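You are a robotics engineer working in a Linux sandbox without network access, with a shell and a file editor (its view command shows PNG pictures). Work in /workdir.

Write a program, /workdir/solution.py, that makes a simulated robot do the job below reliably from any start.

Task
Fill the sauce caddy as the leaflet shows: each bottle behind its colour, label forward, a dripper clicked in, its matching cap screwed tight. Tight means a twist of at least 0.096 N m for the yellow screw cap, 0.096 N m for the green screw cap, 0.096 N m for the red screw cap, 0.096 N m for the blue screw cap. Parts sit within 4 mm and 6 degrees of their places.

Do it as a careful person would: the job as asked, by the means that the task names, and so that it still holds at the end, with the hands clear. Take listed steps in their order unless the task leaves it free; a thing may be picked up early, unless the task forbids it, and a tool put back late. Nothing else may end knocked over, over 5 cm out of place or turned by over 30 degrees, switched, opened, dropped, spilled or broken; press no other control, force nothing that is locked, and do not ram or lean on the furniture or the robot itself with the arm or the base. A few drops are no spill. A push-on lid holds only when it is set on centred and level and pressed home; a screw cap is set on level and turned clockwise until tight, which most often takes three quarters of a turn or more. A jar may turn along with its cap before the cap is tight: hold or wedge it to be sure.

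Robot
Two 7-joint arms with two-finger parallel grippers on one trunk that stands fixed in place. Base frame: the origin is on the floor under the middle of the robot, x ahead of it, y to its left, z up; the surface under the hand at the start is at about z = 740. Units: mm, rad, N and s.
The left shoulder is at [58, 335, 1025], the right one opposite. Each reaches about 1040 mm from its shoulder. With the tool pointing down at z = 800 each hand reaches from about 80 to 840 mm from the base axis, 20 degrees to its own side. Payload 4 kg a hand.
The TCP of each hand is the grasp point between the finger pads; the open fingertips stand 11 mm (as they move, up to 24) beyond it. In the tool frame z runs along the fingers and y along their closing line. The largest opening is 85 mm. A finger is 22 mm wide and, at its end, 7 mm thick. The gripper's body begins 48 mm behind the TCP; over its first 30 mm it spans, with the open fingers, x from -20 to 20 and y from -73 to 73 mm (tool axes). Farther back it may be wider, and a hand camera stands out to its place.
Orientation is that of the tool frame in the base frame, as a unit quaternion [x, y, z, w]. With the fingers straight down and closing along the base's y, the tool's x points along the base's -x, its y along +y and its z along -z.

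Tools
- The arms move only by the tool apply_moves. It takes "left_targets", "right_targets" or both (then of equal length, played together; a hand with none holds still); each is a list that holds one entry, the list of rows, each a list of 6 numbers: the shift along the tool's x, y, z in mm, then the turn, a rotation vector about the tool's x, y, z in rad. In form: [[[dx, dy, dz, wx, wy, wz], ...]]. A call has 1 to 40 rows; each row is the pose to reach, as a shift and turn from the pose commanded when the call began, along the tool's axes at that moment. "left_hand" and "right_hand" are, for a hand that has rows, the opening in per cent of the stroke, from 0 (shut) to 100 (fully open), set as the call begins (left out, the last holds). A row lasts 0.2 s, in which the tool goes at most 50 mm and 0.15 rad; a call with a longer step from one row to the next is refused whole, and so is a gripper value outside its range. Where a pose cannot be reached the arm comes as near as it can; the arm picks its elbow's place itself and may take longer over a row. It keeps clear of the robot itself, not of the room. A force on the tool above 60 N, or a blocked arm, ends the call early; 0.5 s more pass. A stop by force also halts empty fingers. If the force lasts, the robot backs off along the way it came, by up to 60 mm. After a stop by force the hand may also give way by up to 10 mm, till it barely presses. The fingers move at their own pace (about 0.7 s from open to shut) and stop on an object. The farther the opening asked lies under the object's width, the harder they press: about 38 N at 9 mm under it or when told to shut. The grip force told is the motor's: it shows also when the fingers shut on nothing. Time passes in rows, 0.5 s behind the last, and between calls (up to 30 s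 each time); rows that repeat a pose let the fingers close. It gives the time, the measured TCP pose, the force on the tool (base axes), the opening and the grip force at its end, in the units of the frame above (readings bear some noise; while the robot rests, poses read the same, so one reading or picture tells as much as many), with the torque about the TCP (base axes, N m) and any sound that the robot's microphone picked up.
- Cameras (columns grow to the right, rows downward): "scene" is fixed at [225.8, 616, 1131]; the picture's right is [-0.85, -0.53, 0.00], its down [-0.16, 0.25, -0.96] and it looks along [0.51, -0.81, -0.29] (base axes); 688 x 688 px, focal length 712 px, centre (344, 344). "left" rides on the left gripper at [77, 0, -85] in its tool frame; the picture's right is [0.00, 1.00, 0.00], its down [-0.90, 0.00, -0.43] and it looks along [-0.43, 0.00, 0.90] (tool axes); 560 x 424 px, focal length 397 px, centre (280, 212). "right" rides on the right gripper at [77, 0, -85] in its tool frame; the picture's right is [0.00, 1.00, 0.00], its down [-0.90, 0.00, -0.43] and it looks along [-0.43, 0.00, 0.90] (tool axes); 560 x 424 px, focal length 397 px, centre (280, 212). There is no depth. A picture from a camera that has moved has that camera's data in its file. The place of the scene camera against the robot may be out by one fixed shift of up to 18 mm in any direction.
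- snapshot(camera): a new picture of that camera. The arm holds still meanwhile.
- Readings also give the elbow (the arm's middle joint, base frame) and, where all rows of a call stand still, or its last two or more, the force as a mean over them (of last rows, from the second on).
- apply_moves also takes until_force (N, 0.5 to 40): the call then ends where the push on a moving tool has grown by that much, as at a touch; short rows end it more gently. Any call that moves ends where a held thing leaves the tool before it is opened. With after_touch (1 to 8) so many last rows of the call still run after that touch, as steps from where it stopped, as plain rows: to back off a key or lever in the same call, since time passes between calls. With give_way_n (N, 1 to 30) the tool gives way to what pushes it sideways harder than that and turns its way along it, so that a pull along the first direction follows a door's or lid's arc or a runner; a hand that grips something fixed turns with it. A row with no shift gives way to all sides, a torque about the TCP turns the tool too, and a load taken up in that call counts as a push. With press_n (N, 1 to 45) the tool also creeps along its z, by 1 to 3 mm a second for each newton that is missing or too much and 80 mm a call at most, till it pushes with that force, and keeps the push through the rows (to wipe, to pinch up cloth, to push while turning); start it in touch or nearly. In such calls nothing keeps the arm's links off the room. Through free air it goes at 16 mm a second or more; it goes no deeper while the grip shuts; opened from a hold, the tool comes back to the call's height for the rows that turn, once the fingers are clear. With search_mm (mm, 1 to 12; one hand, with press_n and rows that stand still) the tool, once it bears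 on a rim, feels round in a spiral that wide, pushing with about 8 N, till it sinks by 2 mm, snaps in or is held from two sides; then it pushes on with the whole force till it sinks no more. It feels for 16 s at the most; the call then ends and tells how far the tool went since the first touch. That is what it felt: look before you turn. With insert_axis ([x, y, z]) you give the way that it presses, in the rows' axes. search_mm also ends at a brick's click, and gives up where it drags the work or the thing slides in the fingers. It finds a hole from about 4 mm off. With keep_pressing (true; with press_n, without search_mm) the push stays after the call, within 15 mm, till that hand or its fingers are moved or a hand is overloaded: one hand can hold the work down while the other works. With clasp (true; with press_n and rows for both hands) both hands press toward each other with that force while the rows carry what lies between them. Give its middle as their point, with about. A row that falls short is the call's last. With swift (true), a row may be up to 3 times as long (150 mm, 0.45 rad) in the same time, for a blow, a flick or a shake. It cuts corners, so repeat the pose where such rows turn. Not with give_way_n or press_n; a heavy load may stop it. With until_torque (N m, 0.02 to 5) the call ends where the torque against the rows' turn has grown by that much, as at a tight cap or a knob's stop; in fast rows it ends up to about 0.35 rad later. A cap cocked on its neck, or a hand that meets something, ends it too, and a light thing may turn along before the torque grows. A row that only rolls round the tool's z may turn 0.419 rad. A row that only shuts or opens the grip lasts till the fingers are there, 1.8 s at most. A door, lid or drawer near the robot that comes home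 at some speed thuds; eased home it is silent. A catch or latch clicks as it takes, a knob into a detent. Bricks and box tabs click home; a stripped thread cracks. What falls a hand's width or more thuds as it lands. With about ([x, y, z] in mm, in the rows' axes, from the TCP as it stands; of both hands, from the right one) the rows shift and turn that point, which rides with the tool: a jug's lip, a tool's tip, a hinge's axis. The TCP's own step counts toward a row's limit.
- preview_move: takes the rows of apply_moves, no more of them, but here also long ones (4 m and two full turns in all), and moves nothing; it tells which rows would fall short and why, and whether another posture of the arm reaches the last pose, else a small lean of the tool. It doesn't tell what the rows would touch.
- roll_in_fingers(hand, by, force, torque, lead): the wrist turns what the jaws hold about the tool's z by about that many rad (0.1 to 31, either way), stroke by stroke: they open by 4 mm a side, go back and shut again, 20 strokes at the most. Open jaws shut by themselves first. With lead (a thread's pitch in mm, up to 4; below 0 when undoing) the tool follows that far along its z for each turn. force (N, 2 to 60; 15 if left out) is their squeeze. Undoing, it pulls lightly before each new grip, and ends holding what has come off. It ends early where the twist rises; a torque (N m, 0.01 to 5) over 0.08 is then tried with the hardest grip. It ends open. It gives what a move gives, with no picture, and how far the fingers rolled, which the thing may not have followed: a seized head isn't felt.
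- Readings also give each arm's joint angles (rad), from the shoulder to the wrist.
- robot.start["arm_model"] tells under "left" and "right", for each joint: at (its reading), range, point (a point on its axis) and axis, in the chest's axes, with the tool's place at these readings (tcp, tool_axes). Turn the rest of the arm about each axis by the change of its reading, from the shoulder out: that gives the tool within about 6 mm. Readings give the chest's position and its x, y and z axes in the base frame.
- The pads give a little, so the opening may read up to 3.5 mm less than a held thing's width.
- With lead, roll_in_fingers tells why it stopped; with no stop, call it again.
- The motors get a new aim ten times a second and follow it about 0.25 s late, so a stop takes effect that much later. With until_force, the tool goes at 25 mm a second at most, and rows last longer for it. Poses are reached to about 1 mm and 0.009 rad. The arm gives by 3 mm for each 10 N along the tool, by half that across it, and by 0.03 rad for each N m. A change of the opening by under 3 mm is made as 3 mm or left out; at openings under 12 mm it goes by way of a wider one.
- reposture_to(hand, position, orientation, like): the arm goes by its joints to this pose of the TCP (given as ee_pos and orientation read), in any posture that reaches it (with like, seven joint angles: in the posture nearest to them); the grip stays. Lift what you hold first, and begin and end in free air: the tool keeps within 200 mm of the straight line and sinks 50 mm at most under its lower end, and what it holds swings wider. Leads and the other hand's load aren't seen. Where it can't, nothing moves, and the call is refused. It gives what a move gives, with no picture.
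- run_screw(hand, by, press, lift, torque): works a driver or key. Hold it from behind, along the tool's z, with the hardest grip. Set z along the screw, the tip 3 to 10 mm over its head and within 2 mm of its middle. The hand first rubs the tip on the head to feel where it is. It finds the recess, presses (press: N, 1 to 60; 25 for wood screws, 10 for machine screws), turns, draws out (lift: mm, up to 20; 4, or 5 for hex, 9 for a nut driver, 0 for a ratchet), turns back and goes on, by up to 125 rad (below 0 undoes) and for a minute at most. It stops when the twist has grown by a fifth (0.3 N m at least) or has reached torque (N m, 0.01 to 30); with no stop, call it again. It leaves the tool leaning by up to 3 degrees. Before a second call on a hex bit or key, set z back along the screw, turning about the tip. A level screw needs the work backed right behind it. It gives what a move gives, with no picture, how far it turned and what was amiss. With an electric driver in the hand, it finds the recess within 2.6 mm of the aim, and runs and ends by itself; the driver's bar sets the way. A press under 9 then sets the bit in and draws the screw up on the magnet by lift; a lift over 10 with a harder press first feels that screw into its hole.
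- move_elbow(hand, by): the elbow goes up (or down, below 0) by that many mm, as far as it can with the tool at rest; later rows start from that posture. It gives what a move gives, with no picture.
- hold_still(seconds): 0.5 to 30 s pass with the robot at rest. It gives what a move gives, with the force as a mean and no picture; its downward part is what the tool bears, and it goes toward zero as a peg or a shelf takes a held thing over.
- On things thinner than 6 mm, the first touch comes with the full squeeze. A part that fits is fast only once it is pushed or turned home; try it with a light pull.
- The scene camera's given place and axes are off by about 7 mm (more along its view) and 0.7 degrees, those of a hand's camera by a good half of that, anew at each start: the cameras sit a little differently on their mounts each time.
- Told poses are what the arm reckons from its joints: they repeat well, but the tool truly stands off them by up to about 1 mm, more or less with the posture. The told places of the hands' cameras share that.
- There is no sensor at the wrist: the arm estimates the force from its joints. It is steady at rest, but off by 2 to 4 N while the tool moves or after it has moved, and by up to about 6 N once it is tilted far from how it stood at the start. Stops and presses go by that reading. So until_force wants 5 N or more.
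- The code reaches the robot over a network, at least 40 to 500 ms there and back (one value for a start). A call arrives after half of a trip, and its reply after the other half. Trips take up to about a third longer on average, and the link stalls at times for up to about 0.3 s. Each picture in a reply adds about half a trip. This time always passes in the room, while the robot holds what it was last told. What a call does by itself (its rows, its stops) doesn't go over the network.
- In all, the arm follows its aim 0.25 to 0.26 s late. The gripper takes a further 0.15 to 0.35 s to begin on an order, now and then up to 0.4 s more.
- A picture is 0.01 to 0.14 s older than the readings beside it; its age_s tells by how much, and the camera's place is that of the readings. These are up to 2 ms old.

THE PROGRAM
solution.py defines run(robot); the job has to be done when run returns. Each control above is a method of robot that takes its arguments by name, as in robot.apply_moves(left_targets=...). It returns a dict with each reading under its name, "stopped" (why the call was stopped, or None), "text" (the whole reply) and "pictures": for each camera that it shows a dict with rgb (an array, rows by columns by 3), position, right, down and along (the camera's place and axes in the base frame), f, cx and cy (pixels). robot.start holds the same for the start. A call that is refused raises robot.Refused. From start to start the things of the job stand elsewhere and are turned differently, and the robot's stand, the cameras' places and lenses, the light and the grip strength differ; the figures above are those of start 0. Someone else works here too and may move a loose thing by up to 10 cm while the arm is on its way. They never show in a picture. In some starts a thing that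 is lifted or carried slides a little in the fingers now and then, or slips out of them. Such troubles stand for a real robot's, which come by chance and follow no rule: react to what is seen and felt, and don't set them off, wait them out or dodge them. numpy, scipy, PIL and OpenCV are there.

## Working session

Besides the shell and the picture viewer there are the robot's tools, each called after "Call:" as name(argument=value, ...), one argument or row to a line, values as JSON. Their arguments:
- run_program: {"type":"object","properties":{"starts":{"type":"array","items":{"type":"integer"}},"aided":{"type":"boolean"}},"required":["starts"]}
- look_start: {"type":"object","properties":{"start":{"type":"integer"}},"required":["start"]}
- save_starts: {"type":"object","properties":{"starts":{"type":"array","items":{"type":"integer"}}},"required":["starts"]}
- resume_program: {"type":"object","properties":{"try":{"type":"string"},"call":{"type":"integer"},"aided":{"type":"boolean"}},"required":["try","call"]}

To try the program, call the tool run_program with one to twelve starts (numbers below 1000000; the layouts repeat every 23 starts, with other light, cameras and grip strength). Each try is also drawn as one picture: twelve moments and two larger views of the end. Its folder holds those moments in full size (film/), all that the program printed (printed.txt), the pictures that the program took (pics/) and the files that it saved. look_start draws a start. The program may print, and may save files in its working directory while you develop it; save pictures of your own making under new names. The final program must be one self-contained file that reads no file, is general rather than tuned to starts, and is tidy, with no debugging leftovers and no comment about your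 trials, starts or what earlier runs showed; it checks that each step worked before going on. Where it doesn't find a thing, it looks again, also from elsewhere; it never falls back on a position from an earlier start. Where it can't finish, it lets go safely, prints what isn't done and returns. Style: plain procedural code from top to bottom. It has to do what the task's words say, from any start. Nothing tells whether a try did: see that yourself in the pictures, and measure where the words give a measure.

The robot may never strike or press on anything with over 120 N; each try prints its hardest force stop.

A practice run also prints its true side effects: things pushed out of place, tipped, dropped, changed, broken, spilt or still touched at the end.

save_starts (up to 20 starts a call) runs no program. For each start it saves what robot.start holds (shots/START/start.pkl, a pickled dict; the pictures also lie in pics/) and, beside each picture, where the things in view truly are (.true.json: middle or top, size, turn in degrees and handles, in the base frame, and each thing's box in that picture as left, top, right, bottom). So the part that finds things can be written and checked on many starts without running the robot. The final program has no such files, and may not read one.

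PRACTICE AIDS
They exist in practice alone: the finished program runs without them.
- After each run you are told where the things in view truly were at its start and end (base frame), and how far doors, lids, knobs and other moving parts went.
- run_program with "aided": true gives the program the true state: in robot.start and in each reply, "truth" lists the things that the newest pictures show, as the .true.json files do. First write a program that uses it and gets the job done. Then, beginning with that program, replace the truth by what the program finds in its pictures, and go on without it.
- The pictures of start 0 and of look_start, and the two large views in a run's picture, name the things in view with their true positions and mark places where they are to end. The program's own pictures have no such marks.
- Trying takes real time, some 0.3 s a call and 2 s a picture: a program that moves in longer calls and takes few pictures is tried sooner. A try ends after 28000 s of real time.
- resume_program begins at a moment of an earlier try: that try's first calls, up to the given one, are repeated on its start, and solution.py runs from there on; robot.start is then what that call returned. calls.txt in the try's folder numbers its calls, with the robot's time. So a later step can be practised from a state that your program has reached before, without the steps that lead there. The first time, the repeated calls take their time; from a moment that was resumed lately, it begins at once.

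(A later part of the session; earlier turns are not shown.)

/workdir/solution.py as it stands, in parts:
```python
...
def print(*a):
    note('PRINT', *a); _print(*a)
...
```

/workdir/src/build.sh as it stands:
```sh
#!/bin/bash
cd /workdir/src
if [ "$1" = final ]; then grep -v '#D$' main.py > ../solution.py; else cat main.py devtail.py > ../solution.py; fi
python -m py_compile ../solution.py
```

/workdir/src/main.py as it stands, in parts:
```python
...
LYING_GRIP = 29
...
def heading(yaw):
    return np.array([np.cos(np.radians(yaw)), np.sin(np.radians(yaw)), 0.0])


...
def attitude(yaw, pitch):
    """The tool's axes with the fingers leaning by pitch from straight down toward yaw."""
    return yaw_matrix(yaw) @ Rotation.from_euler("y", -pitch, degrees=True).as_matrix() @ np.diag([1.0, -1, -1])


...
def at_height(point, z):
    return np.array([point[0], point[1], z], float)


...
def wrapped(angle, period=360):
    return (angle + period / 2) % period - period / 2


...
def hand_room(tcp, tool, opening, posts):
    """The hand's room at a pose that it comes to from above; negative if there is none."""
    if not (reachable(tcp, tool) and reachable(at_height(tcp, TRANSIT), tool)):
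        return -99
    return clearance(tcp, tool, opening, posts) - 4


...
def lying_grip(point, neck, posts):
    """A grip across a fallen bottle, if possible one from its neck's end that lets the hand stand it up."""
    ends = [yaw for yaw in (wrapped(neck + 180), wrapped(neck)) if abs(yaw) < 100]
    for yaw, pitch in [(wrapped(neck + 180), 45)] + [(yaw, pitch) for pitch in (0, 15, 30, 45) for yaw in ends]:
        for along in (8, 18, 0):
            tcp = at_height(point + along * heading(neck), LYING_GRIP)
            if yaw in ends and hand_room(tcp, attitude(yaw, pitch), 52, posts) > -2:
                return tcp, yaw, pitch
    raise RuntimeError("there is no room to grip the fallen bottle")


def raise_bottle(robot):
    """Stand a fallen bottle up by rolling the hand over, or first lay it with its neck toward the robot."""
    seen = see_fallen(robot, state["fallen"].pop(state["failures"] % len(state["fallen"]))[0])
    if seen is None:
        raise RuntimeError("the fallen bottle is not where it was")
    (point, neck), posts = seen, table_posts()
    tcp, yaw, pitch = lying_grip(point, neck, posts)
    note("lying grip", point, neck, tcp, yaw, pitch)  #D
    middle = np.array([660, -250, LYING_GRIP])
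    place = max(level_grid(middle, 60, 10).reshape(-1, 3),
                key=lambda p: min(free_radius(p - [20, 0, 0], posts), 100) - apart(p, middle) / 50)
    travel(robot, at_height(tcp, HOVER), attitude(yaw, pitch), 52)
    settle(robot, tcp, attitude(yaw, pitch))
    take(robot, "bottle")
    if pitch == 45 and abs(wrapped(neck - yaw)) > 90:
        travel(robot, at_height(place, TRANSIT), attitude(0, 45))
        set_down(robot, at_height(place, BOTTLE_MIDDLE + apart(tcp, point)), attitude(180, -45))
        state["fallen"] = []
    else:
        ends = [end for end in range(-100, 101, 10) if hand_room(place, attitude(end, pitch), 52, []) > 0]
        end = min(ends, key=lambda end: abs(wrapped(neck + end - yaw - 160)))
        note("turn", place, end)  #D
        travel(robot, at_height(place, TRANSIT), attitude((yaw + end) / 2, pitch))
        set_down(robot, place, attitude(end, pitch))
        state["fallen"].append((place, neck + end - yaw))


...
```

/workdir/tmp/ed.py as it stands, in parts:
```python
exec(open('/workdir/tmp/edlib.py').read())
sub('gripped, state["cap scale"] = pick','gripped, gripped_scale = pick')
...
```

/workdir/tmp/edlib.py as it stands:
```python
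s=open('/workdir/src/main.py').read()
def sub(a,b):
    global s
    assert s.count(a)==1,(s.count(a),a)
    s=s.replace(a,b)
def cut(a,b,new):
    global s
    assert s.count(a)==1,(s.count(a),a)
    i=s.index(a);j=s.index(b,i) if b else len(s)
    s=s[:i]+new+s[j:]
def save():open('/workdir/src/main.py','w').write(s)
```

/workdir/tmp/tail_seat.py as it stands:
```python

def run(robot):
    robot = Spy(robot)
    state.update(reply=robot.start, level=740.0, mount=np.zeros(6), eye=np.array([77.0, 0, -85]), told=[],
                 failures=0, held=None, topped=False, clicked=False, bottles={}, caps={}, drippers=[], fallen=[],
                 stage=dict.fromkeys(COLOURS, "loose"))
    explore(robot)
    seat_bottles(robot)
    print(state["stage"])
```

```bash
cd /workdir; cp src/main.py src/main_v8a.py; cat > tmp/e_along.py <<'EOF'
exec(open('/workdir/tmp/edlib.py').read())
sub('''    """A grip across a fallen bottle, if possible one from its neck's end that lets the hand stand it up."""
    ends = [yaw for yaw in (wrapped(neck + 180), wrapped(neck)) if abs(yaw) < 100]
    for yaw, pitch in [(wrapped(neck + 180), 45)] + [(yaw, pitch) for pitch in (0, 15, 30, 45) for yaw in ends]:
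        for along in (8, 18, 0):
            tcp = at_height(point + along * heading(neck), LYING_GRIP)
            if yaw in ends and hand_room(tcp, attitude(yaw, pitch), 52, posts) > -2:
                return tcp, yaw, pitch
''', '''    """A grip across a fallen bottle, and whether it is one from the neck's end that lets the hand stand it up."""
    ends = (wrapped(neck + 180), wrapped(neck))
    raising = [(along, ends[0], 45) for along in (8, 18, 0)]
    turning = [(along, yaw, pitch) for along in (8, 18, 0, -10, -20) for pitch in (0, 15, 30, 45) for yaw in ends]
    for along, yaw, pitch in raising + turning:
        tcp = at_height(point + along * heading(neck), LYING_GRIP)
        if abs(yaw) < 100 and hand_room(tcp, attitude(yaw, pitch), 52, posts) > -2:
            return tcp, yaw, pitch, (along, yaw, pitch) in raising
''')
sub('''    tcp, yaw, pitch = lying_grip(point, neck, posts)
''', '''    tcp, yaw, pitch, raising = lying_grip(point, neck, posts)
''')
sub('''    if pitch == 45 and abs(wrapped(neck - yaw)) > 90:
''', '''    if raising:
''')
save()
EOF
python tmp/e_along.py; diff src/main_v8a.py src/main.py; cat src/main.py src/devtail.py tmp/tail_seat.py > solution.py; python -m py_compile solution.py
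```

```text
967,973c967,974
<     """A grip across a fallen bottle, if possible one from its neck's end that lets the hand stand it up."""
<     ends = [yaw for yaw in (wrapped(neck + 180), wrapped(neck)) if abs(yaw) < 100]
<     for yaw, pitch in [(wrapped(neck + 180), 45)] + [(yaw, pitch) for pitch in (0, 15, 30, 45) for yaw in ends]:
<         for along in (8, 18, 0):
<             tcp = at_height(point + along * heading(neck), LYING_GRIP)
<             if yaw in ends and hand_room(tcp, attitude(yaw, pitch), 52, posts) > -2:
<                 return tcp, yaw, pitch
---
>     """A grip across a fallen bottle, and whether it is one from the neck's end that lets the hand stand it up."""
>     ends = (wrapped(neck + 180), wrapped(neck))
>     raising = [(along, ends[0], 45) for along in (8, 18, 0)]
>     turning = [(along, yaw, pitch) for along in (8, 18, 0, -10, -20) for pitch in (0, 15, 30, 45) for yaw in ends]
>     for along, yaw, pitch in raising + turning:
>         tcp = at_height(point + along * heading(neck), LYING_GRIP)
>         if abs(yaw) < 100 and hand_room(tcp, attitude(yaw, pitch), 52, posts) > -2:
>             return tcp, yaw, pitch, (along, yaw, pitch) in raising
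983c984
<     tcp, yaw, pitch = lying_grip(point, neck, posts)
---
>     tcp, yaw, pitch, raising = lying_grip(point, neck, posts)
991c992
<     if pitch == 45 and abs(wrapped(neck - yaw)) > 90:
---
>     if raising:
```

Call:
resume_program(
  try="030_start306",
  call=69,
)

```text
start 306: the program ran to its end; ended at 991 s after 575 calls; force stops 0; side effects: none; picture: runs/039_start306/film.png
truly, at the start (base frame, mm): sauce caddy middle [792.0, 12.0, 758.0], turned -79.0 degrees; yellow-label bottle middle [731.0, -255.0, 798.0], turned -85.0 degrees; green-label bottle middle [569.0, -131.0, 798.0], turned -116.0 degrees; red-label bottle middle [658.0, -205.0, 798.0], turned -69.0 degrees; blue-label bottle middle [731.0, -316.0, 798.0], turned -94.0 degrees; white dripper middle [646.0, 90.0, 760.0], turned 9.0 degrees; yellow screw cap middle [654.0, 158.0, 757.0], turned 13.0 degrees; white dripper middle [654.0, 43.0, 760.0], turned 9.0 degrees; green screw cap middle [557.0, -68.0, 757.0], turned 13.0 degrees; white dripper middle [661.0, -5.0, 760.0], turned 9.0 degrees; red screw cap middle [548.0, 54.0, 757.0], turned -14.0 degrees; white dripper middle [669.0, -52.0, 760.0], turned 9.0 degrees; blue screw cap middle [652.0, -109.0, 757.0], turned 8.0 degrees; dripper stand middle [658.0, 19.0, 748.0], turned -81.0 degrees
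truly, at the end (base frame, mm): sauce caddy middle [792.0, 12.0, 758.0], turned -79.0 degrees; yellow-label bottle middle [782.0, 113.0, 808.0], turned -79.0 degrees; green-label bottle middle [793.0, 46.0, 808.0], turned -79.0 degrees; red-label bottle middle [807.0, -20.0, 808.0], turned -80.0 degrees; blue-label bottle middle [820.0, -88.0, 808.0], turned -79.0 degrees; white dripper middle [646.0, 90.0, 760.0], turned 9.0 degrees; yellow screw cap middle [654.0, 158.0, 757.0], turned 13.0 degrees; white dripper middle [654.0, 43.0, 760.0], turned 9.0 degrees; green screw cap middle [557.0, -68.0, 757.0], turned 13.0 degrees; white dripper middle [661.0, -5.0, 760.0], turned 9.0 degrees; red screw cap middle [548.0, 54.0, 757.0], turned -14.0 degrees; white dripper middle [669.0, -52.0, 760.0], turned 9.0 degrees; blue screw cap middle [652.0, -109.0, 757.0], turned 8.0 degrees; dripper stand middle [658.0, 19.0, 748.0], turned -81.0 degrees; sauce caddy leaflet middle [1009.0, -35.0, 873.0], turned -89.0 degrees
Trying again: the bottle slipped out of the fingers
{'yellow': 'bottle in', 'green': 'bottle in', 'red': 'bottle in', 'blue': 'bottle in'}
```

```bash
cd /workdir; grep -n -E "lying|turn|PRINT" runs/039_start306/notes.txt | cut -c1-160; src/build.sh final; cp solution.py src/solution_v8_final.py; wc solution.py; awk 'length>120' solution.py | head; grep -n -E "#D|note\(|truth|keep\(|open\(|pickle" solution.py; python -m pyflakes solution.py 2>&1 | head; grep -n "#" solution.py
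```

```text
73:140/34 lying grip [ 786.12 -318.19   30.  ] 355.452 [ 794.09 -318.82   29.  ] -4.548 15
75:145/34 turn [ 640 -280   29] 100
80:168/35 lying grip [ 613.33 -148.7    30.  ] 345.407 [ 613.33 -148.7    29.  ] -14.593 0
82:175/35 turn [ 720 -190   29] 100
87:198/36 lying grip [ 640.27 -287.54   30.  ] 99.792 [ 638.9  -279.66   29.  ] -80.208 45
114:288/52 PRINT Trying again: the bottle slipped out of the fingers
130:326/64 lying grip [ 698.96 -266.16   30.  ] 0.196 [ 688.96 -266.2    29.  ] 0.196 0
132:332/64 turn [ 630 -260   29] 100
137:353/65 lying grip [ 629.08 -254.36   30.  ] 99.469 [ 627.76 -246.47   29.  ] -80.531 45
174:459/84 lying grip [ 720.21 -186.95   30.  ] 98.810 [ 718.99 -179.04   29.  ] -81.190 0
176:469/84 turn [ 660 -250   29] -20
181:485/85 lying grip [ 668.82 -254.36   30.  ] 159.114 [ 661.34 -251.51   29.  ] -20.886 45
214:575/100 PRINT yellow:bottle in green:bottle in red:bottle in blue:bottle in
 1228  7094 55460 solution.py
python3.13: No module named pyflakes
17:# The arm and the room.
28:# The parts.
48:# Grips: the TCP's height, how far it stays behind the part's axis, the opening and the part's width.
55:# The spacing and number of the places to try, along a spiral, while a part bears on the rim of its seat.
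58:# Colours as (red against green, blue against both, lightness), relative to the table's wood.
67:# ---------------------------------------------------------------- geometry
216:# ---------------------------------------------------------------- moving
403:# ---------------------------------------------------------------- pictures
543:# ---------------------------------------------------------------- finding the parts
800:# ---------------------------------------------------------------- bottles
999:# ---------------------------------------------------------------- drippers and caps
1188:# ---------------------------------------------------------------- the job
```

Call:
run_program(
  starts=[224,225,226,227,228,229,230,231,232,233,234,235],
)

```text
start 224: the program ran to its end; ended at 1237 s after 864 calls; force stops 0; side effects: none; picture: runs/040_start224/film.png
truly, at the start (base frame, mm): sauce caddy middle [802.0, 16.0, 758.0], turned -95.0 degrees; yellow-label bottle middle [735.0, -262.0, 798.0], turned -88.0 degrees; green-label bottle middle [561.0, -143.0, 798.0], turned -71.0 degrees; red-label bottle middle [757.0, -180.0, 798.0], turned -92.0 degrees; blue-label bottle middle [677.0, -177.0, 798.0], turned -132.0 degrees; white dripper middle [692.0, 40.0, 760.0], turned -5.0 degrees; yellow screw cap middle [564.0, 40.0, 757.0], turned -15.0 degrees; white dripper middle [688.0, -8.0, 760.0], turned -5.0 degrees; green screw cap middle [586.0, -73.0, 757.0], turned -8.0 degrees; white dripper middle [683.0, -56.0, 760.0], turned -5.0 degrees; red screw cap middle [658.0, 174.0, 757.0], turned -9.0 degrees; white dripper middle [679.0, -103.0, 760.0], turned -5.0 degrees; blue screw cap middle [553.0, -20.0, 757.0],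 turned 12.0 degrees; dripper stand middle [685.0, -32.0, 748.0], turned -95.0 degrees
truly, at the end (base frame, mm): sauce caddy middle [802.0, 16.0, 758.0], turned -95.0 degrees; yellow-label bottle middle [819.0, 117.0, 808.0], turned -97.0 degrees; green-label bottle middle [813.0, 49.0, 808.0], turned -97.0 degrees; red-label bottle middle [806.0, -19.0, 808.0], turned -98.0 degrees; blue-label bottle middle [800.0, -86.0, 808.0], turned -98.0 degrees; white dripper middle [819.0, 117.0, 870.0], turned -2.0 degrees; yellow screw cap middle [819.0, 117.0, 869.0], turned -23.0 degrees; white dripper middle [813.0, 49.0, 870.0], turned -11.0 degrees; green screw cap middle [813.0, 49.0, 869.0], turned 8.0 degrees; white dripper middle [806.0, -19.0, 870.0], turned -8.0 degrees; red screw cap middle [806.0, -19.0, 869.0], turned 7.0 degrees; blue screw cap middle [800.0, -86.0, 869.0], turned 33.0 degrees; dripper stand middle [685.0, -32.0, 748.0], turned -95.0 degrees; sauce caddy leaflet middle [995.0, -33.0, 873.0], turned -92.0 degrees
Done: four bottles are in their pockets, with drippers clicked in and caps tight.

start 225: the program ran to its end; ended at 1521 s after 951 calls; force stops 0; side effects: none; picture: runs/040_start225/film.png
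truly, at the start (base frame, mm): sauce caddy middle [790.0, 21.0, 758.0], turned -86.0 degrees; yellow-label bottle middle [728.0, -277.0, 798.0], turned -55.0 degrees; green-label bottle middle [634.0, -207.0, 798.0], turned -113.0 degrees; red-label bottle middle [705.0, -210.0, 798.0], turned -88.0 degrees; blue-label bottle middle [606.0, -316.0, 798.0], turned -81.0 degrees; white dripper middle [682.0, 10.0, 760.0], turned -13.0 degrees; yellow screw cap middle [672.0, 103.0, 757.0], turned 35.0 degrees; white dripper middle [671.0, -36.0, 760.0], turned -13.0 degrees; green screw cap middle [590.0, -108.0, 757.0], turned 1.0 degrees; white dripper middle [660.0, -83.0, 760.0], turned -13.0 degrees; red screw cap middle [573.0, 58.0, 757.0], turned 21.0 degrees; white dripper middle [649.0, -130.0, 760.0], turned -13.0 degrees; blue screw cap middle [547.0, -35.0, 757.0], turned -19.0 degrees; dripper stand middle [665.0, -60.0, 748.0], turned -103.0 degrees
truly, at the end (base frame, mm): sauce caddy middle [790.0, 21.0, 758.0], turned -86.0 degrees; yellow-label bottle middle [791.0, 123.0, 808.0], turned -89.0 degrees; green-label bottle middle [796.0, 55.0, 808.0], turned -88.0 degrees; red-label bottle middle [800.0, -13.0, 808.0], turned -89.0 degrees; blue-label bottle middle [805.0, -80.0, 808.0], turned -88.0 degrees; white dripper middle [791.0, 123.0, 870.0], turned -9.0 degrees; yellow screw cap middle [791.0, 123.0, 869.0], turned 65.0 degrees; white dripper middle [796.0, 55.0, 870.0], turned -12.0 degrees; green screw cap middle [796.0, 55.0, 869.0], turned 46.0 degrees; white dripper middle [800.0, -13.0, 870.0], turned -7.0 degrees; red screw cap middle [800.0, -13.0, 869.0], turned 51.0 degrees; blue screw cap middle [805.0, -80.0, 869.0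], turned 18.0 degrees; sauce caddy leaflet middle [988.0, -79.0, 873.0], turned -86.0 degrees; dripper stand middle [665.0, -60.0, 748.0], turned -103.0 degrees
Trying again: the green cap has slid in the fingers and may not be level
Done: four bottles are in their pockets, with drippers clicked in and caps tight.

start 226: the program ran to its end; ended at 1329 s after 877 calls; force stops 0; side effects: none; picture: runs/040_start226/film.png
truly, at the start (base frame, mm): sauce caddy middle [772.0, 34.0, 758.0], turned -87.0 degrees; yellow-label bottle middle [743.0, -305.0, 798.0], turned -110.0 degrees; green-label bottle middle [615.0, -202.0, 798.0], turned -92.0 degrees; red-label bottle middle [758.0, -225.0, 798.0], turned -105.0 degrees; blue-label bottle middle [623.0, -297.0, 798.0], turned -87.0 degrees; white dripper middle [640.0, 124.0, 760.0], turned 4.0 degrees; yellow screw cap middle [583.0, 62.0, 757.0], turned 23.0 degrees; white dripper middle [644.0, 77.0, 760.0], turned 4.0 degrees; green screw cap middle [674.0, -110.0, 757.0], turned 20.0 degrees; white dripper middle [647.0, 29.0, 760.0], turned 4.0 degrees; red screw cap middle [575.0, 127.0, 757.0], turned 1.0 degrees; white dripper middle [651.0, -19.0, 760.0], turned 4.0 degrees; blue screw cap middle [580.0, 0.0, 757.0], turned 13.0 degrees; dripper stand middle [646.0, 53.0, 748.0], turned -86.0 degrees
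truly, at the end (base frame, mm): sauce caddy middle [772.0, 34.0, 758.0], turned -87.0 degrees; yellow-label bottle middle [775.0, 136.0, 808.0], turned -89.0 degrees; green-label bottle middle [778.0, 68.0, 808.0], turned -90.0 degrees; red-label bottle middle [782.0, 0.0, 808.0], turned -90.0 degrees; blue-label bottle middle [785.0, -68.0, 808.0], turned -89.0 degrees; white dripper middle [775.0, 136.0, 870.0], turned 4.0 degrees; yellow screw cap middle [775.0, 136.0, 869.0], turned 77.0 degrees; white dripper middle [778.0, 68.0, 870.0], turned 1.0 degrees; green screw cap middle [778.0, 68.0, 869.0], turned 59.0 degrees; white dripper middle [785.0, -68.0, 870.0], turned 4.0 degrees; red screw cap middle [782.0, 0.0, 869.0], turned 25.0 degrees; white dripper middle [782.0, 0.0, 870.0], turned 4.0 degrees; blue screw cap middle [785.0, -68.0, 869.0], turned 44.0 degrees; sauce caddy leaflet middle [992.0, -140.0, 873.0], turned -96.0 degrees; dripper stand middle [646.0, 53.0, 748.0], turned -86.0 degrees
Done: four bottles are in their pockets, with drippers clicked in and caps tight.

start 227: the program ran to its end; ended at 1573 s after 1085 calls; force stops 0; side effects: none; picture: runs/040_start227/film.png
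truly, at the start (base frame, mm): sauce caddy middle [788.0, 11.0, 758.0], turned -93.0 degrees; yellow-label bottle middle [746.0, -276.0, 798.0], turned -80.0 degrees; green-label bottle middle [652.0, -191.0, 798.0], turned -84.0 degrees; red-label bottle middle [674.0, -118.0, 798.0], turned -58.0 degrees; blue-label bottle middle [567.0, -263.0, 798.0], turned -128.0 degrees; white dripper middle [681.0, 115.0, 760.0], turned -8.0 degrees; yellow screw cap middle [604.0, 56.0, 757.0], turned 7.0 degrees; white dripper middle [674.0, 68.0, 760.0], turned -8.0 degrees; green screw cap middle [583.0, -157.0, 757.0], turned -8.0 degrees; white dripper middle [667.0, 20.0, 760.0], turned -8.0 degrees; red screw cap middle [575.0, 160.0, 757.0], turned 21.0 degrees; white dripper middle [660.0, -27.0, 760.0], turned -8.0 degrees; blue screw cap middle [579.0, -102.0, 757.0], turned 6.0 degrees; dripper stand middle [670.0, 44.0, 748.0], turned -98.0 degrees
truly, at the end (base frame, mm): sauce caddy middle [788.0, 11.0, 758.0], turned -93.0 degrees; yellow-label bottle middle [803.0, 112.0, 808.0], turned -96.0 degrees; green-label bottle middle [799.0, 45.0, 808.0], turned -96.0 degrees; red-label bottle middle [794.0, -23.0, 808.0], turned -96.0 degrees; blue-label bottle middle [790.0, -91.0, 808.0], turned -96.0 degrees; white dripper middle [803.0, 112.0, 870.0], turned -23.0 degrees; yellow screw cap middle [803.0, 112.0, 869.0], turned 40.0 degrees; white dripper middle [799.0, 45.0, 870.0], turned -23.0 degrees; green screw cap middle [799.0, 45.0, 869.0], turned 3.0 degrees; white dripper middle [790.0, -91.0, 870.0], turned -15.0 degrees; red screw cap middle [794.0, -23.0, 869.0], turned 39.0 degrees; blue screw cap middle [790.0, -91.0, 869.0], turned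 39.0 degrees; sauce caddy leaflet middle [1003.0, -58.0, 873.0], turned -86.0 degrees; dripper stand middle [670.0, 44.0, 748.0], turned -98.0 degrees
Trying again: the bottle slipped out of the fingers
Trying again: the yellow cap has slid in the fingers and may not be level
Trying again: the green cap did not go onto its neck
Done: four bottles are in their pockets, with drippers clicked in and caps tight.

start 228: the program ran to its end; ended at 1193 s after 848 calls; force stops 0; side effects: none; picture: runs/040_start228/film.png
truly, at the start (base frame, mm): sauce caddy middle [788.0, 27.0, 758.0], turned -94.0 degrees; yellow-label bottle middle [776.0, -262.0, 798.0], turned -113.0 degrees; green-label bottle middle [613.0, -203.0, 798.0], turned -82.0 degrees; red-label bottle middle [645.0, -113.0, 798.0], turned -104.0 degrees; blue-label bottle middle [701.0, -259.0, 798.0], turned -101.0 degrees; white dripper middle [657.0, 99.0, 760.0], turned 3.0 degrees; yellow screw cap middle [543.0, 65.0, 757.0], turned -1.0 degrees; white dripper middle [660.0, 51.0, 760.0], turned 3.0 degrees; green screw cap middle [576.0, -143.0, 757.0], turned -8.0 degrees; white dripper middle [662.0, 3.0, 760.0], turned 3.0 degrees; red screw cap middle [617.0, 162.0, 757.0], turned 39.0 degrees; white dripper middle [664.0, -45.0, 760.0], turned 3.0 degrees; blue screw cap middle [568.0, -70.0, 757.0], turned -36.0 degrees; dripper stand middle [661.0, 27.0, 748.0], turned -87.0 degrees
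truly, at the end (base frame, mm): sauce caddy middle [788.0, 28.0, 758.0], turned -94.0 degrees; yellow-label bottle middle [802.0, 129.0, 808.0], turned -96.0 degrees; green-label bottle middle [798.0, 61.0, 808.0], turned -96.0 degrees; red-label bottle middle [794.0, -7.0, 808.0], turned -96.0 degrees; blue-label bottle middle [789.0, -75.0, 808.0], turned -96.0 degrees; white dripper middle [802.0, 129.0, 870.0], turned 1.0 degrees; yellow screw cap middle [802.0, 129.0, 869.0], turned 17.0 degrees; white dripper middle [798.0, 61.0, 870.0], turned -5.0 degrees; green screw cap middle [798.0, 61.0, 869.0], turned 24.0 degrees; white dripper middle [794.0, -7.0, 870.0], turned -4.0 degrees; red screw cap middle [794.0, -7.0, 869.0], turned 56.0 degrees; blue screw cap middle [789.0, -75.0, 869.0], turned -8.0 degrees; sauce caddy leaflet middle [975.0, -34.0, 873.0], turned -87.0 degrees; dripper stand middle [661.0, 27.0, 748.0], turned -87.0 degrees
Done: four bottles are in their pockets, with drippers clicked in and caps tight.

start 229: the program ran to its end; ended at 1223 s after 853 calls; force stops 0; side effects: none; picture: runs/040_start229/film.png
truly, at the start (base frame, mm): sauce caddy middle [795.0, 21.0, 758.0], turned -82.0 degrees; yellow-label bottle middle [715.0, -320.0, 798.0], turned -115.0 degrees; green-label bottle middle [579.0, -175.0, 798.0], turned -60.0 degrees; red-label bottle middle [730.0, -211.0, 798.0], turned -54.0 degrees; blue-label bottle middle [583.0, -259.0, 798.0], turned -98.0 degrees; white dripper middle [634.0, 58.0, 760.0], turned 11.0 degrees; yellow screw cap middle [551.0, 47.0, 757.0], turned -11.0 degrees; white dripper middle [643.0, 11.0, 760.0], turned 11.0 degrees; green screw cap middle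 [650.0, -172.0, 757.0], turned -16.0 degrees; white dripper middle [652.0, -36.0, 760.0], turned 11.0 degrees; red screw cap middle [579.0, 173.0, 757.0], turned -11.0 degrees; white dripper middle [662.0, -83.0, 760.0], turned 11.0 degrees; blue screw cap middle [551.0, -6.0, 757.0], turned -3.0 degrees; dripper stand middle [648.0, -12.0, 748.0], turned -79.0 degrees
truly, at the end (base frame, mm): sauce caddy middle [796.0, 21.0, 758.0], turned -82.0 degrees; yellow-label bottle middle [790.0, 123.0, 808.0], turned -85.0 degrees; green-label bottle middle [799.0, 55.0, 808.0], turned -85.0 degrees; red-label bottle middle [808.0, -12.0, 808.0], turned -85.0 degrees; blue-label bottle middle [817.0, -79.0, 808.0], turned -85.0 degrees; white dripper middle [790.0, 123.0, 870.0], turned 11.0 degrees; yellow screw cap middle [790.0, 123.0, 869.0], turned -21.0 degrees; white dripper middle [799.0, 55.0, 870.0], turned 12.0 degrees; green screw cap middle [799.0, 55.0, 869.0], turned 33.0 degrees; white dripper middle [808.0, -12.0, 870.0], turned 13.0 degrees; red screw cap middle [808.0, -12.0, 869.0], turned 19.0 degrees; white dripper middle [817.0, -79.0, 870.0], turned 20.0 degrees; blue screw cap middle [817.0, -79.0, 869.0], turned 31.0 degrees; sauce caddy leaflet middle [993.0, -47.0, 873.0], turned -90.0 degrees; dripper stand middle [648.0, -12.0, 748.0], turned -79.0 degrees
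Done: four bottles are in their pockets, with drippers clicked in and caps tight.

start 230: the program ran to its end; ended at 1348 s after 927 calls; force stops 0; side effects: none; picture: runs/040_start230/film.png
truly, at the start (base frame, mm): sauce caddy middle [804.0, 36.0, 758.0], turned -92.0 degrees; yellow-label bottle middle [731.0, -277.0, 798.0], turned -76.0 degrees; green-label bottle middle [642.0, -189.0, 798.0], turned -106.0 degrees; red-label bottle middle [758.0, -201.0, 798.0], turned -66.0 degrees; blue-label bottle middle [663.0, -316.0, 798.0], turned -108.0 degrees; white dripper middle [640.0, 30.0, 760.0], turned 17.0 degrees; yellow screw cap middle [572.0, 40.0, 757.0], turned 6.0 degrees; white dripper middle [654.0, -16.0, 760.0], turned 17.0 degrees; green screw cap middle [564.0, -133.0, 757.0], turned 11.0 degrees; white dripper middle [668.0, -62.0, 760.0], turned 17.0 degrees; red screw cap middle [565.0, 122.0, 757.0], turned 18.0 degrees; white dripper middle [682.0, -108.0, 760.0], turned 17.0 degrees; blue screw cap middle [694.0, 126.0, 757.0], turned -4.0 degrees; dripper stand middle [661.0, -39.0, 748.0], turned -73.0 degrees
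truly, at the end (base frame, mm): sauce caddy middle [804.0, 36.0, 758.0], turned -92.0 degrees; yellow-label bottle middle [816.0, 138.0, 808.0], turned -95.0 degrees; green-label bottle middle [813.0, 70.0, 808.0], turned -95.0 degrees; red-label bottle middle [811.0, 2.0, 808.0], turned -95.0 degrees; blue-label bottle middle [808.0, -66.0, 808.0], turned -95.0 degrees; white dripper middle [816.0, 138.0, 870.0], turned 17.0 degrees; yellow screw cap middle [816.0, 138.0, 869.0], turned 31.0 degrees; white dripper middle [813.0, 70.0, 870.0], turned 6.0 degrees; green screw cap middle [813.0, 70.0, 869.0], turned 52.0 degrees; red screw cap middle [811.0, 2.0, 869.0], turned 38.0 degrees; blue screw cap middle [808.0, -66.0, 869.0], turned 19.0 degrees; sauce caddy leaflet middle [1011.0, -87.0, 873.0], turned -90.0 degrees; dripper stand middle [661.0, -39.0, 748.0], turned -73.0 degrees
Trying again: the green cap has slid in the fingers and may not be level
Done: four bottles are in their pockets, with drippers clicked in and caps tight.

start 231: the program ran to its end; ended at 1204 s after 842 calls; force stops 0; side effects: none; picture: runs/040_start231/film.png
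truly, at the start (base frame, mm): sauce caddy middle [762.0, 15.0, 758.0], turned -94.0 degrees; yellow-label bottle middle [775.0, -286.0, 798.0], turned -104.0 degrees; green-label bottle middle [573.0, -182.0, 798.0], turned -91.0 degrees; red-label bottle middle [687.0, -174.0, 798.0], turned -100.0 degrees; blue-label bottle middle [674.0, -330.0, 798.0], turned -88.0 degrees; white dripper middle [637.0, 143.0, 760.0], turned -1.0 degrees; yellow screw cap middle [575.0, 70.0, 757.0], turned 19.0 degrees; white dripper middle [637.0, 95.0, 760.0], turned -1.0 degrees; green screw cap middle [565.0, -91.0, 757.0], turned 31.0 degrees; white dripper middle [636.0, 47.0, 760.0], turned -1.0 degrees; red screw cap middle [566.0, 176.0, 757.0], turned 10.0 degrees; white dripper middle [635.0, -1.0, 760.0], turned -1.0 degrees; blue screw cap middle [637.0, -115.0, 757.0], turned 6.0 degrees; dripper stand middle [636.0, 71.0, 748.0], turned -91.0 degrees
truly, at the end (base frame, mm): sauce caddy middle [762.0, 15.0, 758.0], turned -94.0 degrees; yellow-label bottle middle [778.0, 116.0, 808.0], turned -97.0 degrees; green-label bottle middle [773.0, 49.0, 808.0], turned -97.0 degrees; red-label bottle middle [768.0, -19.0, 808.0], turned -96.0 degrees; blue-label bottle middle [763.0, -87.0, 808.0], turned -96.0 degrees; white dripper middle [763.0, -87.0, 870.0], turned -18.0 degrees; yellow screw cap middle [778.0, 116.0, 869.0], turned 41.0 degrees; white dripper middle [778.0, 116.0, 870.0], turned -2.0 degrees; green screw cap middle [773.0, 49.0, 869.0], turned 57.0 degrees; white dripper middle [773.0, 49.0, 870.0], turned -12.0 degrees; red screw cap middle [768.0, -19.0, 869.0], turned 27.0 degrees; white dripper middle [768.0, -19.0, 870.0], turned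 -6.0 degrees; blue screw cap middle [763.0, -87.0, 869.0], turned 40.0 degrees; sauce caddy leaflet middle [950.0, -106.0, 873.0], turned -88.0 degrees; dripper stand middle [636.0, 72.0, 748.0], turned -91.0 degrees
Done: four bottles are in their pockets, with drippers clicked in and caps tight.

start 232: the program ran to its end; ended at 1238 s after 823 calls; force stops 0; side effects: none; picture: runs/040_start232/film.png
truly, at the start (base frame, mm): sauce caddy middle [782.0, 1.0, 758.0], turned -93.0 degrees; yellow-label bottle middle [736.0, -321.0, 798.0], turned -120.0 degrees; green-label bottle middle [571.0, -146.0, 798.0], turned -106.0 degrees; red-label bottle middle [697.0, -201.0, 798.0], turned -54.0 degrees; blue-label bottle middle [608.0, -220.0, 798.0], turned -103.0 degrees; white dripper middle [649.0, 151.0, 760.0], turned 12.0 degrees; yellow screw cap middle [582.0, 43.0, 757.0], turned -21.0 degrees; white dripper middle [659.0, 104.0, 760.0], turned 12.0 degrees; green screw cap middle [659.0, -85.0, 757.0], turned -22.0 degrees; white dripper middle [669.0, 57.0, 760.0], turned 12.0 degrees; red screw cap middle [583.0, 152.0, 757.0], turned 28.0 degrees; white dripper middle [679.0, 10.0, 760.0], turned 12.0 degrees; blue screw cap middle [555.0, -26.0, 757.0], turned 14.0 degrees; dripper stand middle [664.0, 80.0, 748.0], turned -78.0 degrees
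truly, at the end (base frame, mm): sauce caddy middle [782.0, 1.0, 758.0], turned -93.0 degrees; yellow-label bottle middle [796.0, 103.0, 808.0], turned -96.0 degrees; green-label bottle middle [792.0, 35.0, 808.0], turned -96.0 degrees; red-label bottle middle [788.0, -33.0, 808.0], turned -96.0 degrees; blue-label bottle middle [783.0, -101.0, 808.0], turned -96.0 degrees; white dripper middle [783.0, -101.0, 870.0], turned -5.0 degrees; yellow screw cap middle [796.0, 103.0, 869.0], turned -3.0 degrees; white dripper middle [788.0, -33.0, 870.0], turned -1.0 degrees; green screw cap middle [792.0, 35.0, 869.0], turned 13.0 degrees; white dripper middle [796.0, 103.0, 870.0], turned 6.0 degrees; red screw cap middle [788.0, -33.0, 869.0], turned 45.0 degrees; white dripper middle [792.0, 35.0, 870.0], turned 5.0 degrees; blue screw cap middle [783.0, -101.0, 869.0], turned 42.0 degrees; sauce caddy leaflet middle [990.0, -148.0, 873.0], turned -91.0 degrees; dripper stand middle [664.0, 80.0, 748.0], turned -78.0 degrees
Done: four bottles are in their pockets, with drippers clicked in and caps tight.

start 233: the program ran to its end; ended at 1362 s after 850 calls; force stops 0; side effects: none; picture: runs/040_start233/film.png
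truly, at the start (base frame, mm): sauce caddy middle [772.0, 29.0, 758.0], turned -94.0 degrees; yellow-label bottle middle [762.0, -267.0, 798.0], turned -73.0 degrees; green-label bottle middle [628.0, -156.0, 798.0], turned -59.0 degrees; red-label bottle middle [709.0, -184.0, 798.0], turned -109.0 degrees; blue-label bottle middle [609.0, -315.0, 798.0], turned -129.0 degrees; white dripper middle [637.0, 163.0, 760.0], turned 2.0 degrees; yellow screw cap middle [635.0, -41.0, 757.0], turned -12.0 degrees; white dripper middle [639.0, 115.0, 760.0], turned 2.0 degrees; green screw cap middle [635.0, -94.0, 757.0], turned 15.0 degrees; white dripper middle [641.0, 67.0, 760.0], turned 2.0 degrees; red screw cap middle [582.0, 172.0, 757.0], turned -20.0 degrees; white dripper middle [644.0, 19.0, 760.0], turned 2.0 degrees; blue screw cap middle [559.0, -46.0, 757.0], turned -7.0 degrees; dripper stand middle [640.0, 91.0, 748.0], turned -88.0 degrees
truly, at the end (base frame, mm): sauce caddy middle [772.0, 29.0, 758.0], turned -94.0 degrees; yellow-label bottle middle [787.0, 130.0, 808.0], turned -95.0 degrees; green-label bottle middle [783.0, 63.0, 808.0], turned -95.0 degrees; red-label bottle middle [778.0, -5.0, 808.0], turned -96.0 degrees; blue-label bottle middle [774.0, -73.0, 808.0], turned -96.0 degrees; white dripper middle [774.0, -73.0, 870.0], turned -7.0 degrees; yellow screw cap middle [787.0, 130.0, 869.0], turned -32.0 degrees; white dripper middle [787.0, 130.0, 870.0], turned 4.0 degrees; green screw cap middle [783.0, 63.0, 869.0], turned 49.0 degrees; white dripper middle [783.0, 63.0, 870.0], turned -8.0 degrees; red screw cap middle [778.0, -5.0, 869.0], turned -4.0 degrees; white dripper middle [778.0, -5.0, 870.0], turned -4.0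 degrees; blue screw cap middle [774.0, -73.0, 869.0], turned 21.0 degrees; sauce caddy leaflet middle [993.0, -92.0, 873.0], turned -93.0 degrees; dripper stand middle [640.0, 91.0, 748.0], turned -88.0 degrees
Done: four bottles are in their pockets, with drippers clicked in and caps tight.

start 234: the program ran to its end; ended at 1298 s after 855 calls; force stops 0; side effects: none; picture: runs/040_start234/film.png
truly, at the start (base frame, mm): sauce caddy middle [796.0, 31.0, 758.0], turned -79.0 degrees; yellow-label bottle middle [779.0, -280.0, 798.0], turned -66.0 degrees; green-label bottle middle [652.0, -128.0, 798.0], turned -102.0 degrees; red-label bottle middle [695.0, -225.0, 798.0], turned -86.0 degrees; blue-label bottle middle [586.0, -301.0, 798.0], turned -116.0 degrees; white dripper middle [665.0, 100.0, 760.0], turned -4.0 degrees; yellow screw cap middle [544.0, 73.0, 757.0], turned -1.0 degrees; white dripper middle [661.0, 52.0, 760.0], turned -4.0 degrees; green screw cap middle [574.0, -151.0, 757.0], turned 14.0 degrees; white dripper middle [658.0, 4.0, 760.0], turned -4.0 degrees; red screw cap middle [646.0, 181.0, 757.0], turned -8.0 degrees; white dripper middle [655.0, -44.0, 760.0], turned -4.0 degrees; blue screw cap middle [549.0, -1.0, 757.0], turned -23.0 degrees; dripper stand middle [660.0, 28.0, 748.0], turned -94.0 degrees
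truly, at the end (base frame, mm): sauce caddy middle [796.0, 31.0, 758.0], turned -79.0 degrees; yellow-label bottle middle [786.0, 133.0, 808.0], turned -82.0 degrees; green-label bottle middle [798.0, 66.0, 808.0], turned -82.0 degrees; red-label bottle middle [811.0, -1.0, 808.0], turned -82.0 degrees; blue-label bottle middle [823.0, -68.0, 808.0], turned -82.0 degrees; white dripper middle [786.0, 133.0, 870.0], turned 0.0 degrees; yellow screw cap middle [786.0, 133.0, 869.0], turned 46.0 degrees; white dripper middle [798.0, 66.0, 870.0], turned -2.0 degrees; green screw cap middle [798.0, 66.0, 869.0], turned 61.0 degrees; white dripper middle [811.0, -1.0, 870.0], turned 4.0 degrees; red screw cap middle [811.0, -1.0, 869.0], turned 24.0 degrees; white dripper middle [823.0, -68.0, 870.0], turned 4.0 degrees; blue screw cap middle [823.0, -68.0, 869.0], turned 15.0 degrees; sauce caddy leaflet middle [1004.0, -66.0, 873.0], turned -86.0 degrees; dripper stand middle [660.0, 28.0, 748.0], turned -94.0 degrees
Done: four bottles are in their pockets, with drippers clicked in and caps tight.

start 235: the program ran to its end; ended at 1201 s after 849 calls; force stops 0; side effects: none; picture: runs/040_start235/film.png
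truly, at the start (base frame, mm): sauce caddy middle [765.0, 10.0, 758.0], turned -90.0 degrees; yellow-label bottle middle [753.0, -296.0, 798.0], turned -61.0 degrees; green-label bottle middle [576.0, -140.0, 798.0], turned -117.0 degrees; red-label bottle middle [758.0, -213.0, 798.0], turned -111.0 degrees; blue-label bottle middle [679.0, -231.0, 798.0], turned -82.0 degrees; white dripper middle [644.0, 134.0, 760.0], turned -5.0 degrees; yellow screw cap middle [548.0, 39.0, 757.0], turned 12.0 degrees; white dripper middle [640.0, 86.0, 760.0], turned -5.0 degrees; green screw cap middle [601.0, -78.0, 757.0], turned 6.0 degrees; white dripper middle [636.0, 39.0, 760.0], turned -5.0 degrees; red screw cap middle [557.0, 136.0, 757.0], turned -1.0 degrees; white dripper middle [632.0, -9.0, 760.0], turned -5.0 degrees; blue screw cap middle [568.0, -25.0, 757.0], turned 15.0 degrees; dripper stand middle [638.0, 62.0, 748.0], turned -95.0 degrees
truly, at the end (base frame, mm): sauce caddy middle [765.0, 10.0, 758.0], turned -90.0 degrees; yellow-label bottle middle [773.0, 112.0, 808.0], turned -92.0 degrees; green-label bottle middle [773.0, 44.0, 808.0], turned -92.0 degrees; red-label bottle middle [773.0, -24.0, 808.0], turned -92.0 degrees; blue-label bottle middle [773.0, -92.0, 808.0], turned -92.0 degrees; white dripper middle [773.0, 112.0, 870.0], turned -10.0 degrees; yellow screw cap middle [773.0, 112.0, 869.0], turned 39.0 degrees; white dripper middle [773.0, -92.0, 870.0], turned -12.0 degrees; green screw cap middle [773.0, 44.0, 869.0], turned 27.0 degrees; white dripper middle [773.0, 44.0, 870.0], turned -12.0 degrees; red screw cap middle [773.0, -24.0, 869.0], turned 20.0 degrees; white dripper middle [773.0, -24.0, 870.0], turned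 -8.0 degrees; blue screw cap middle [773.0, -92.0, 869.0], turned 47.0 degrees; sauce caddy leaflet middle [993.0, -34.0, 873.0], turned -85.0 degrees; dripper stand middle [638.0, 62.0, 748.0], turned -95.0 degrees
Done: four bottles are in their pockets, with drippers clicked in and caps tight.
```

View /workdir/runs/040_start227/film.png

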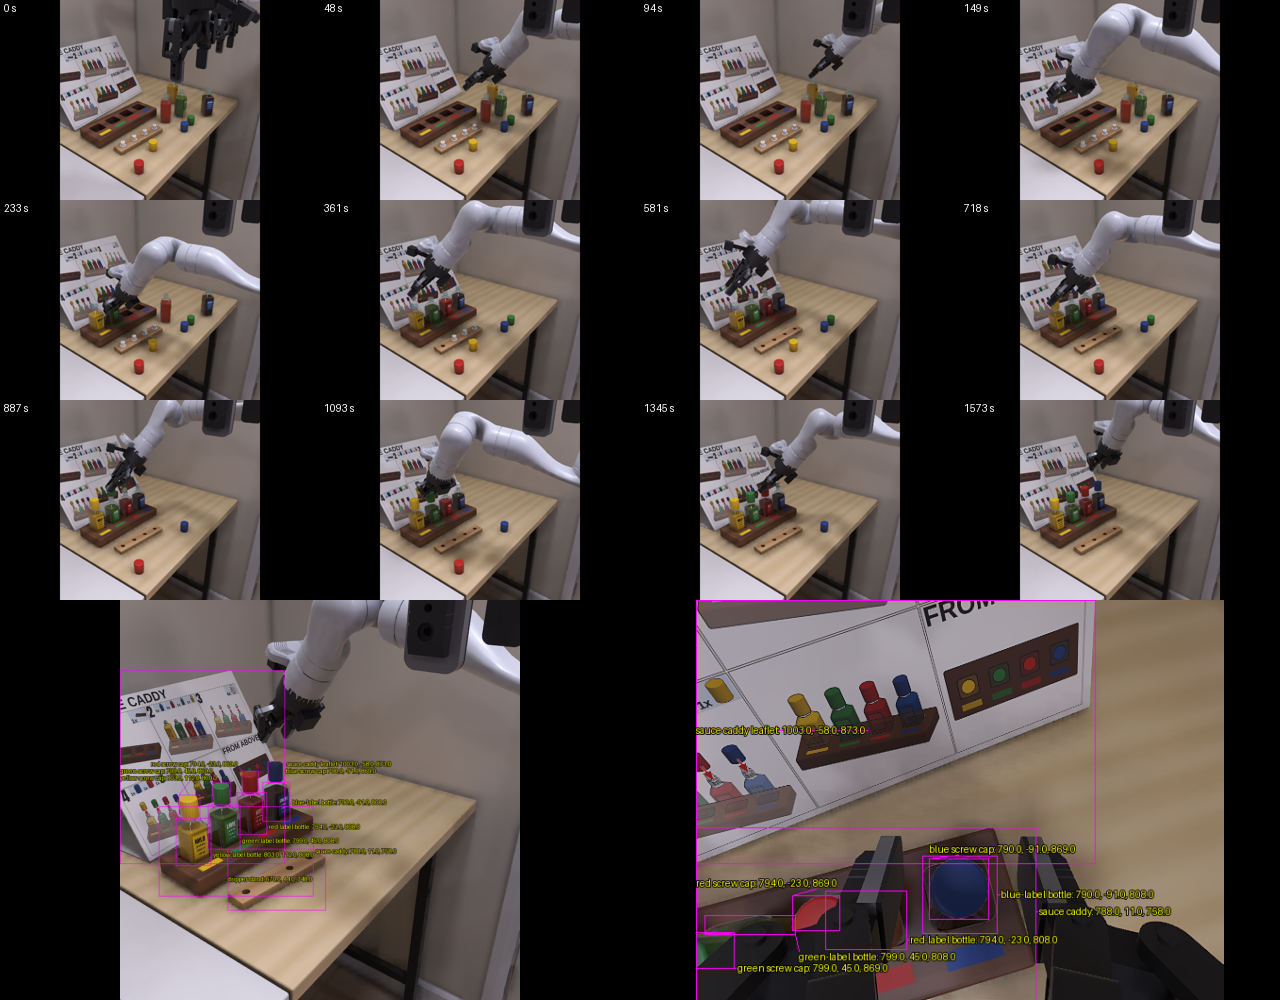

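View /workdir/runs/040_start230/film.png

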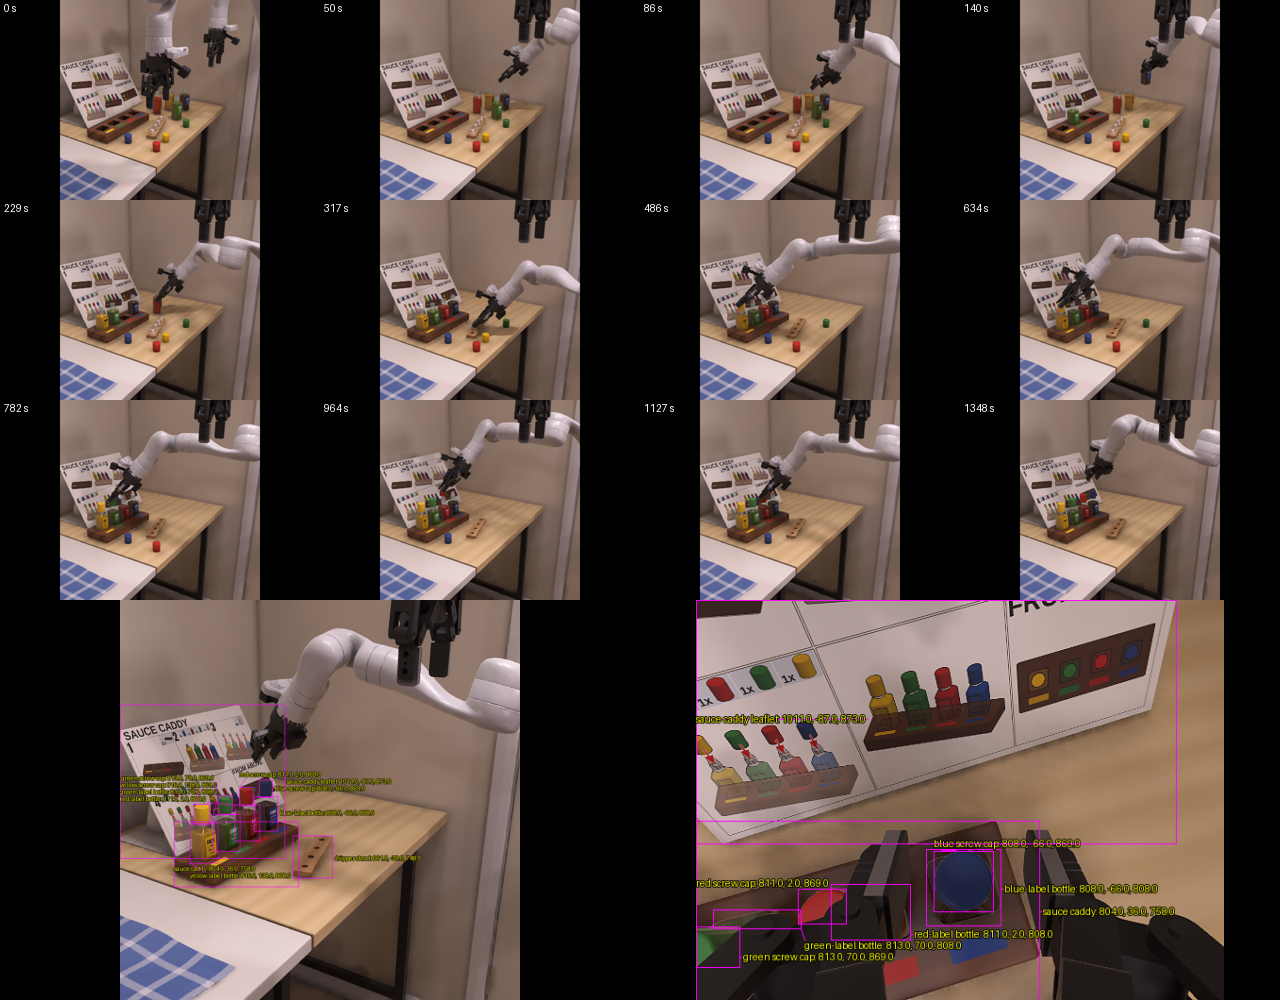

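```bash
cd /workdir; cmp solution.py src/solution_v8_final.py && echo same; ls runs/040_start227; ls runs/040_start227/pics | wc -l; ls runs/040_start227/film; head -5 runs/040_start227/calls.txt
```

```text
same
calls.txt
film
film.png
pics
printed.txt
solution.py
256
00_0s.png
01_48s.png
02_94s.png
03_149s.png
04_233s.png
05_361s.png
06_581s.png
07_718s.png
08_887s.png
09_1093s.png
10_1345s.png
11_1573s.png
1 2.3 s apply_moves
2 4.1 s apply_moves
3 6.0 s apply_moves
4 7.3 s apply_moves
5 8.6 s move_elbow
```

```bash
cd /workdir; cat > tmp/check40.py <<'EOF'
import numpy as np
D = {224:((802,16,-95),[(819,117,-97),(813,49,-97),(806,-19,-98),(800,-86,-98)]),
225:((790,21,-86),[(791,123,-89),(796,55,-88),(800,-13,-89),(805,-80,-88)]),
226:((772,34,-87),[(775,136,-89),(778,68,-90),(782,0,-90),(785,-68,-89)]),
227:((788,11,-93),[(803,112,-96),(799,45,-96),(794,-23,-96),(790,-91,-96)]),
228:((788,28,-94),[(802,129,-96),(798,61,-96),(794,-7,-96),(789,-75,-96)]),
229:((796,21,-82),[(790,123,-85),(799,55,-85),(808,-12,-85),(817,-79,-85)]),
230:((804,36,-92),[(816,138,-95),(813,70,-95),(811,2,-95),(808,-66,-95)]),
231:((762,15,-94),[(778,116,-97),(773,49,-97),(768,-19,-96),(763,-87,-96)]),
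232:((782,1,-93),[(796,103,-96),(792,35,-96),(788,-33,-96),(783,-101,-96)]),
233:((772,29,-94),[(787,130,-95),(783,63,-95),(778,-5,-96),(774,-73,-96)]),
234:((796,31,-79),[(786,133,-82),(798,66,-82),(811,-1,-82),(823,-68,-82)]),
235:((765,10,-90),[(773,112,-92),(773,44,-92),(773,-24,-92),(773,-92,-92)])}
for s,(c,bs) in D.items():
    a=np.radians(c[2]+90); R=np.array([[np.cos(a),-np.sin(a)],[np.sin(a),np.cos(a)]])
    print(s, round(max(np.linalg.norm(np.array(c[:2])+R@[8,y]-b[:2]) for y,b in zip((102,34,-34,-102),bs)),1), max(abs(b[2]-c[2]) for b in bs))
EOF
python tmp/check40.py; cmp solution.py runs/040_start227/solution.py && echo "solution.py is the tested file"
```

```text
224 1.1 3
225 0.7 3
226 0.6 3
227 1.7 3
228 1.1 2
229 1.1 3
230 0.6 3
231 0.9 3
232 1.7 3
233 1.2 2
234 1.6 3
235 0.0 2
solution.py is the tested file
```

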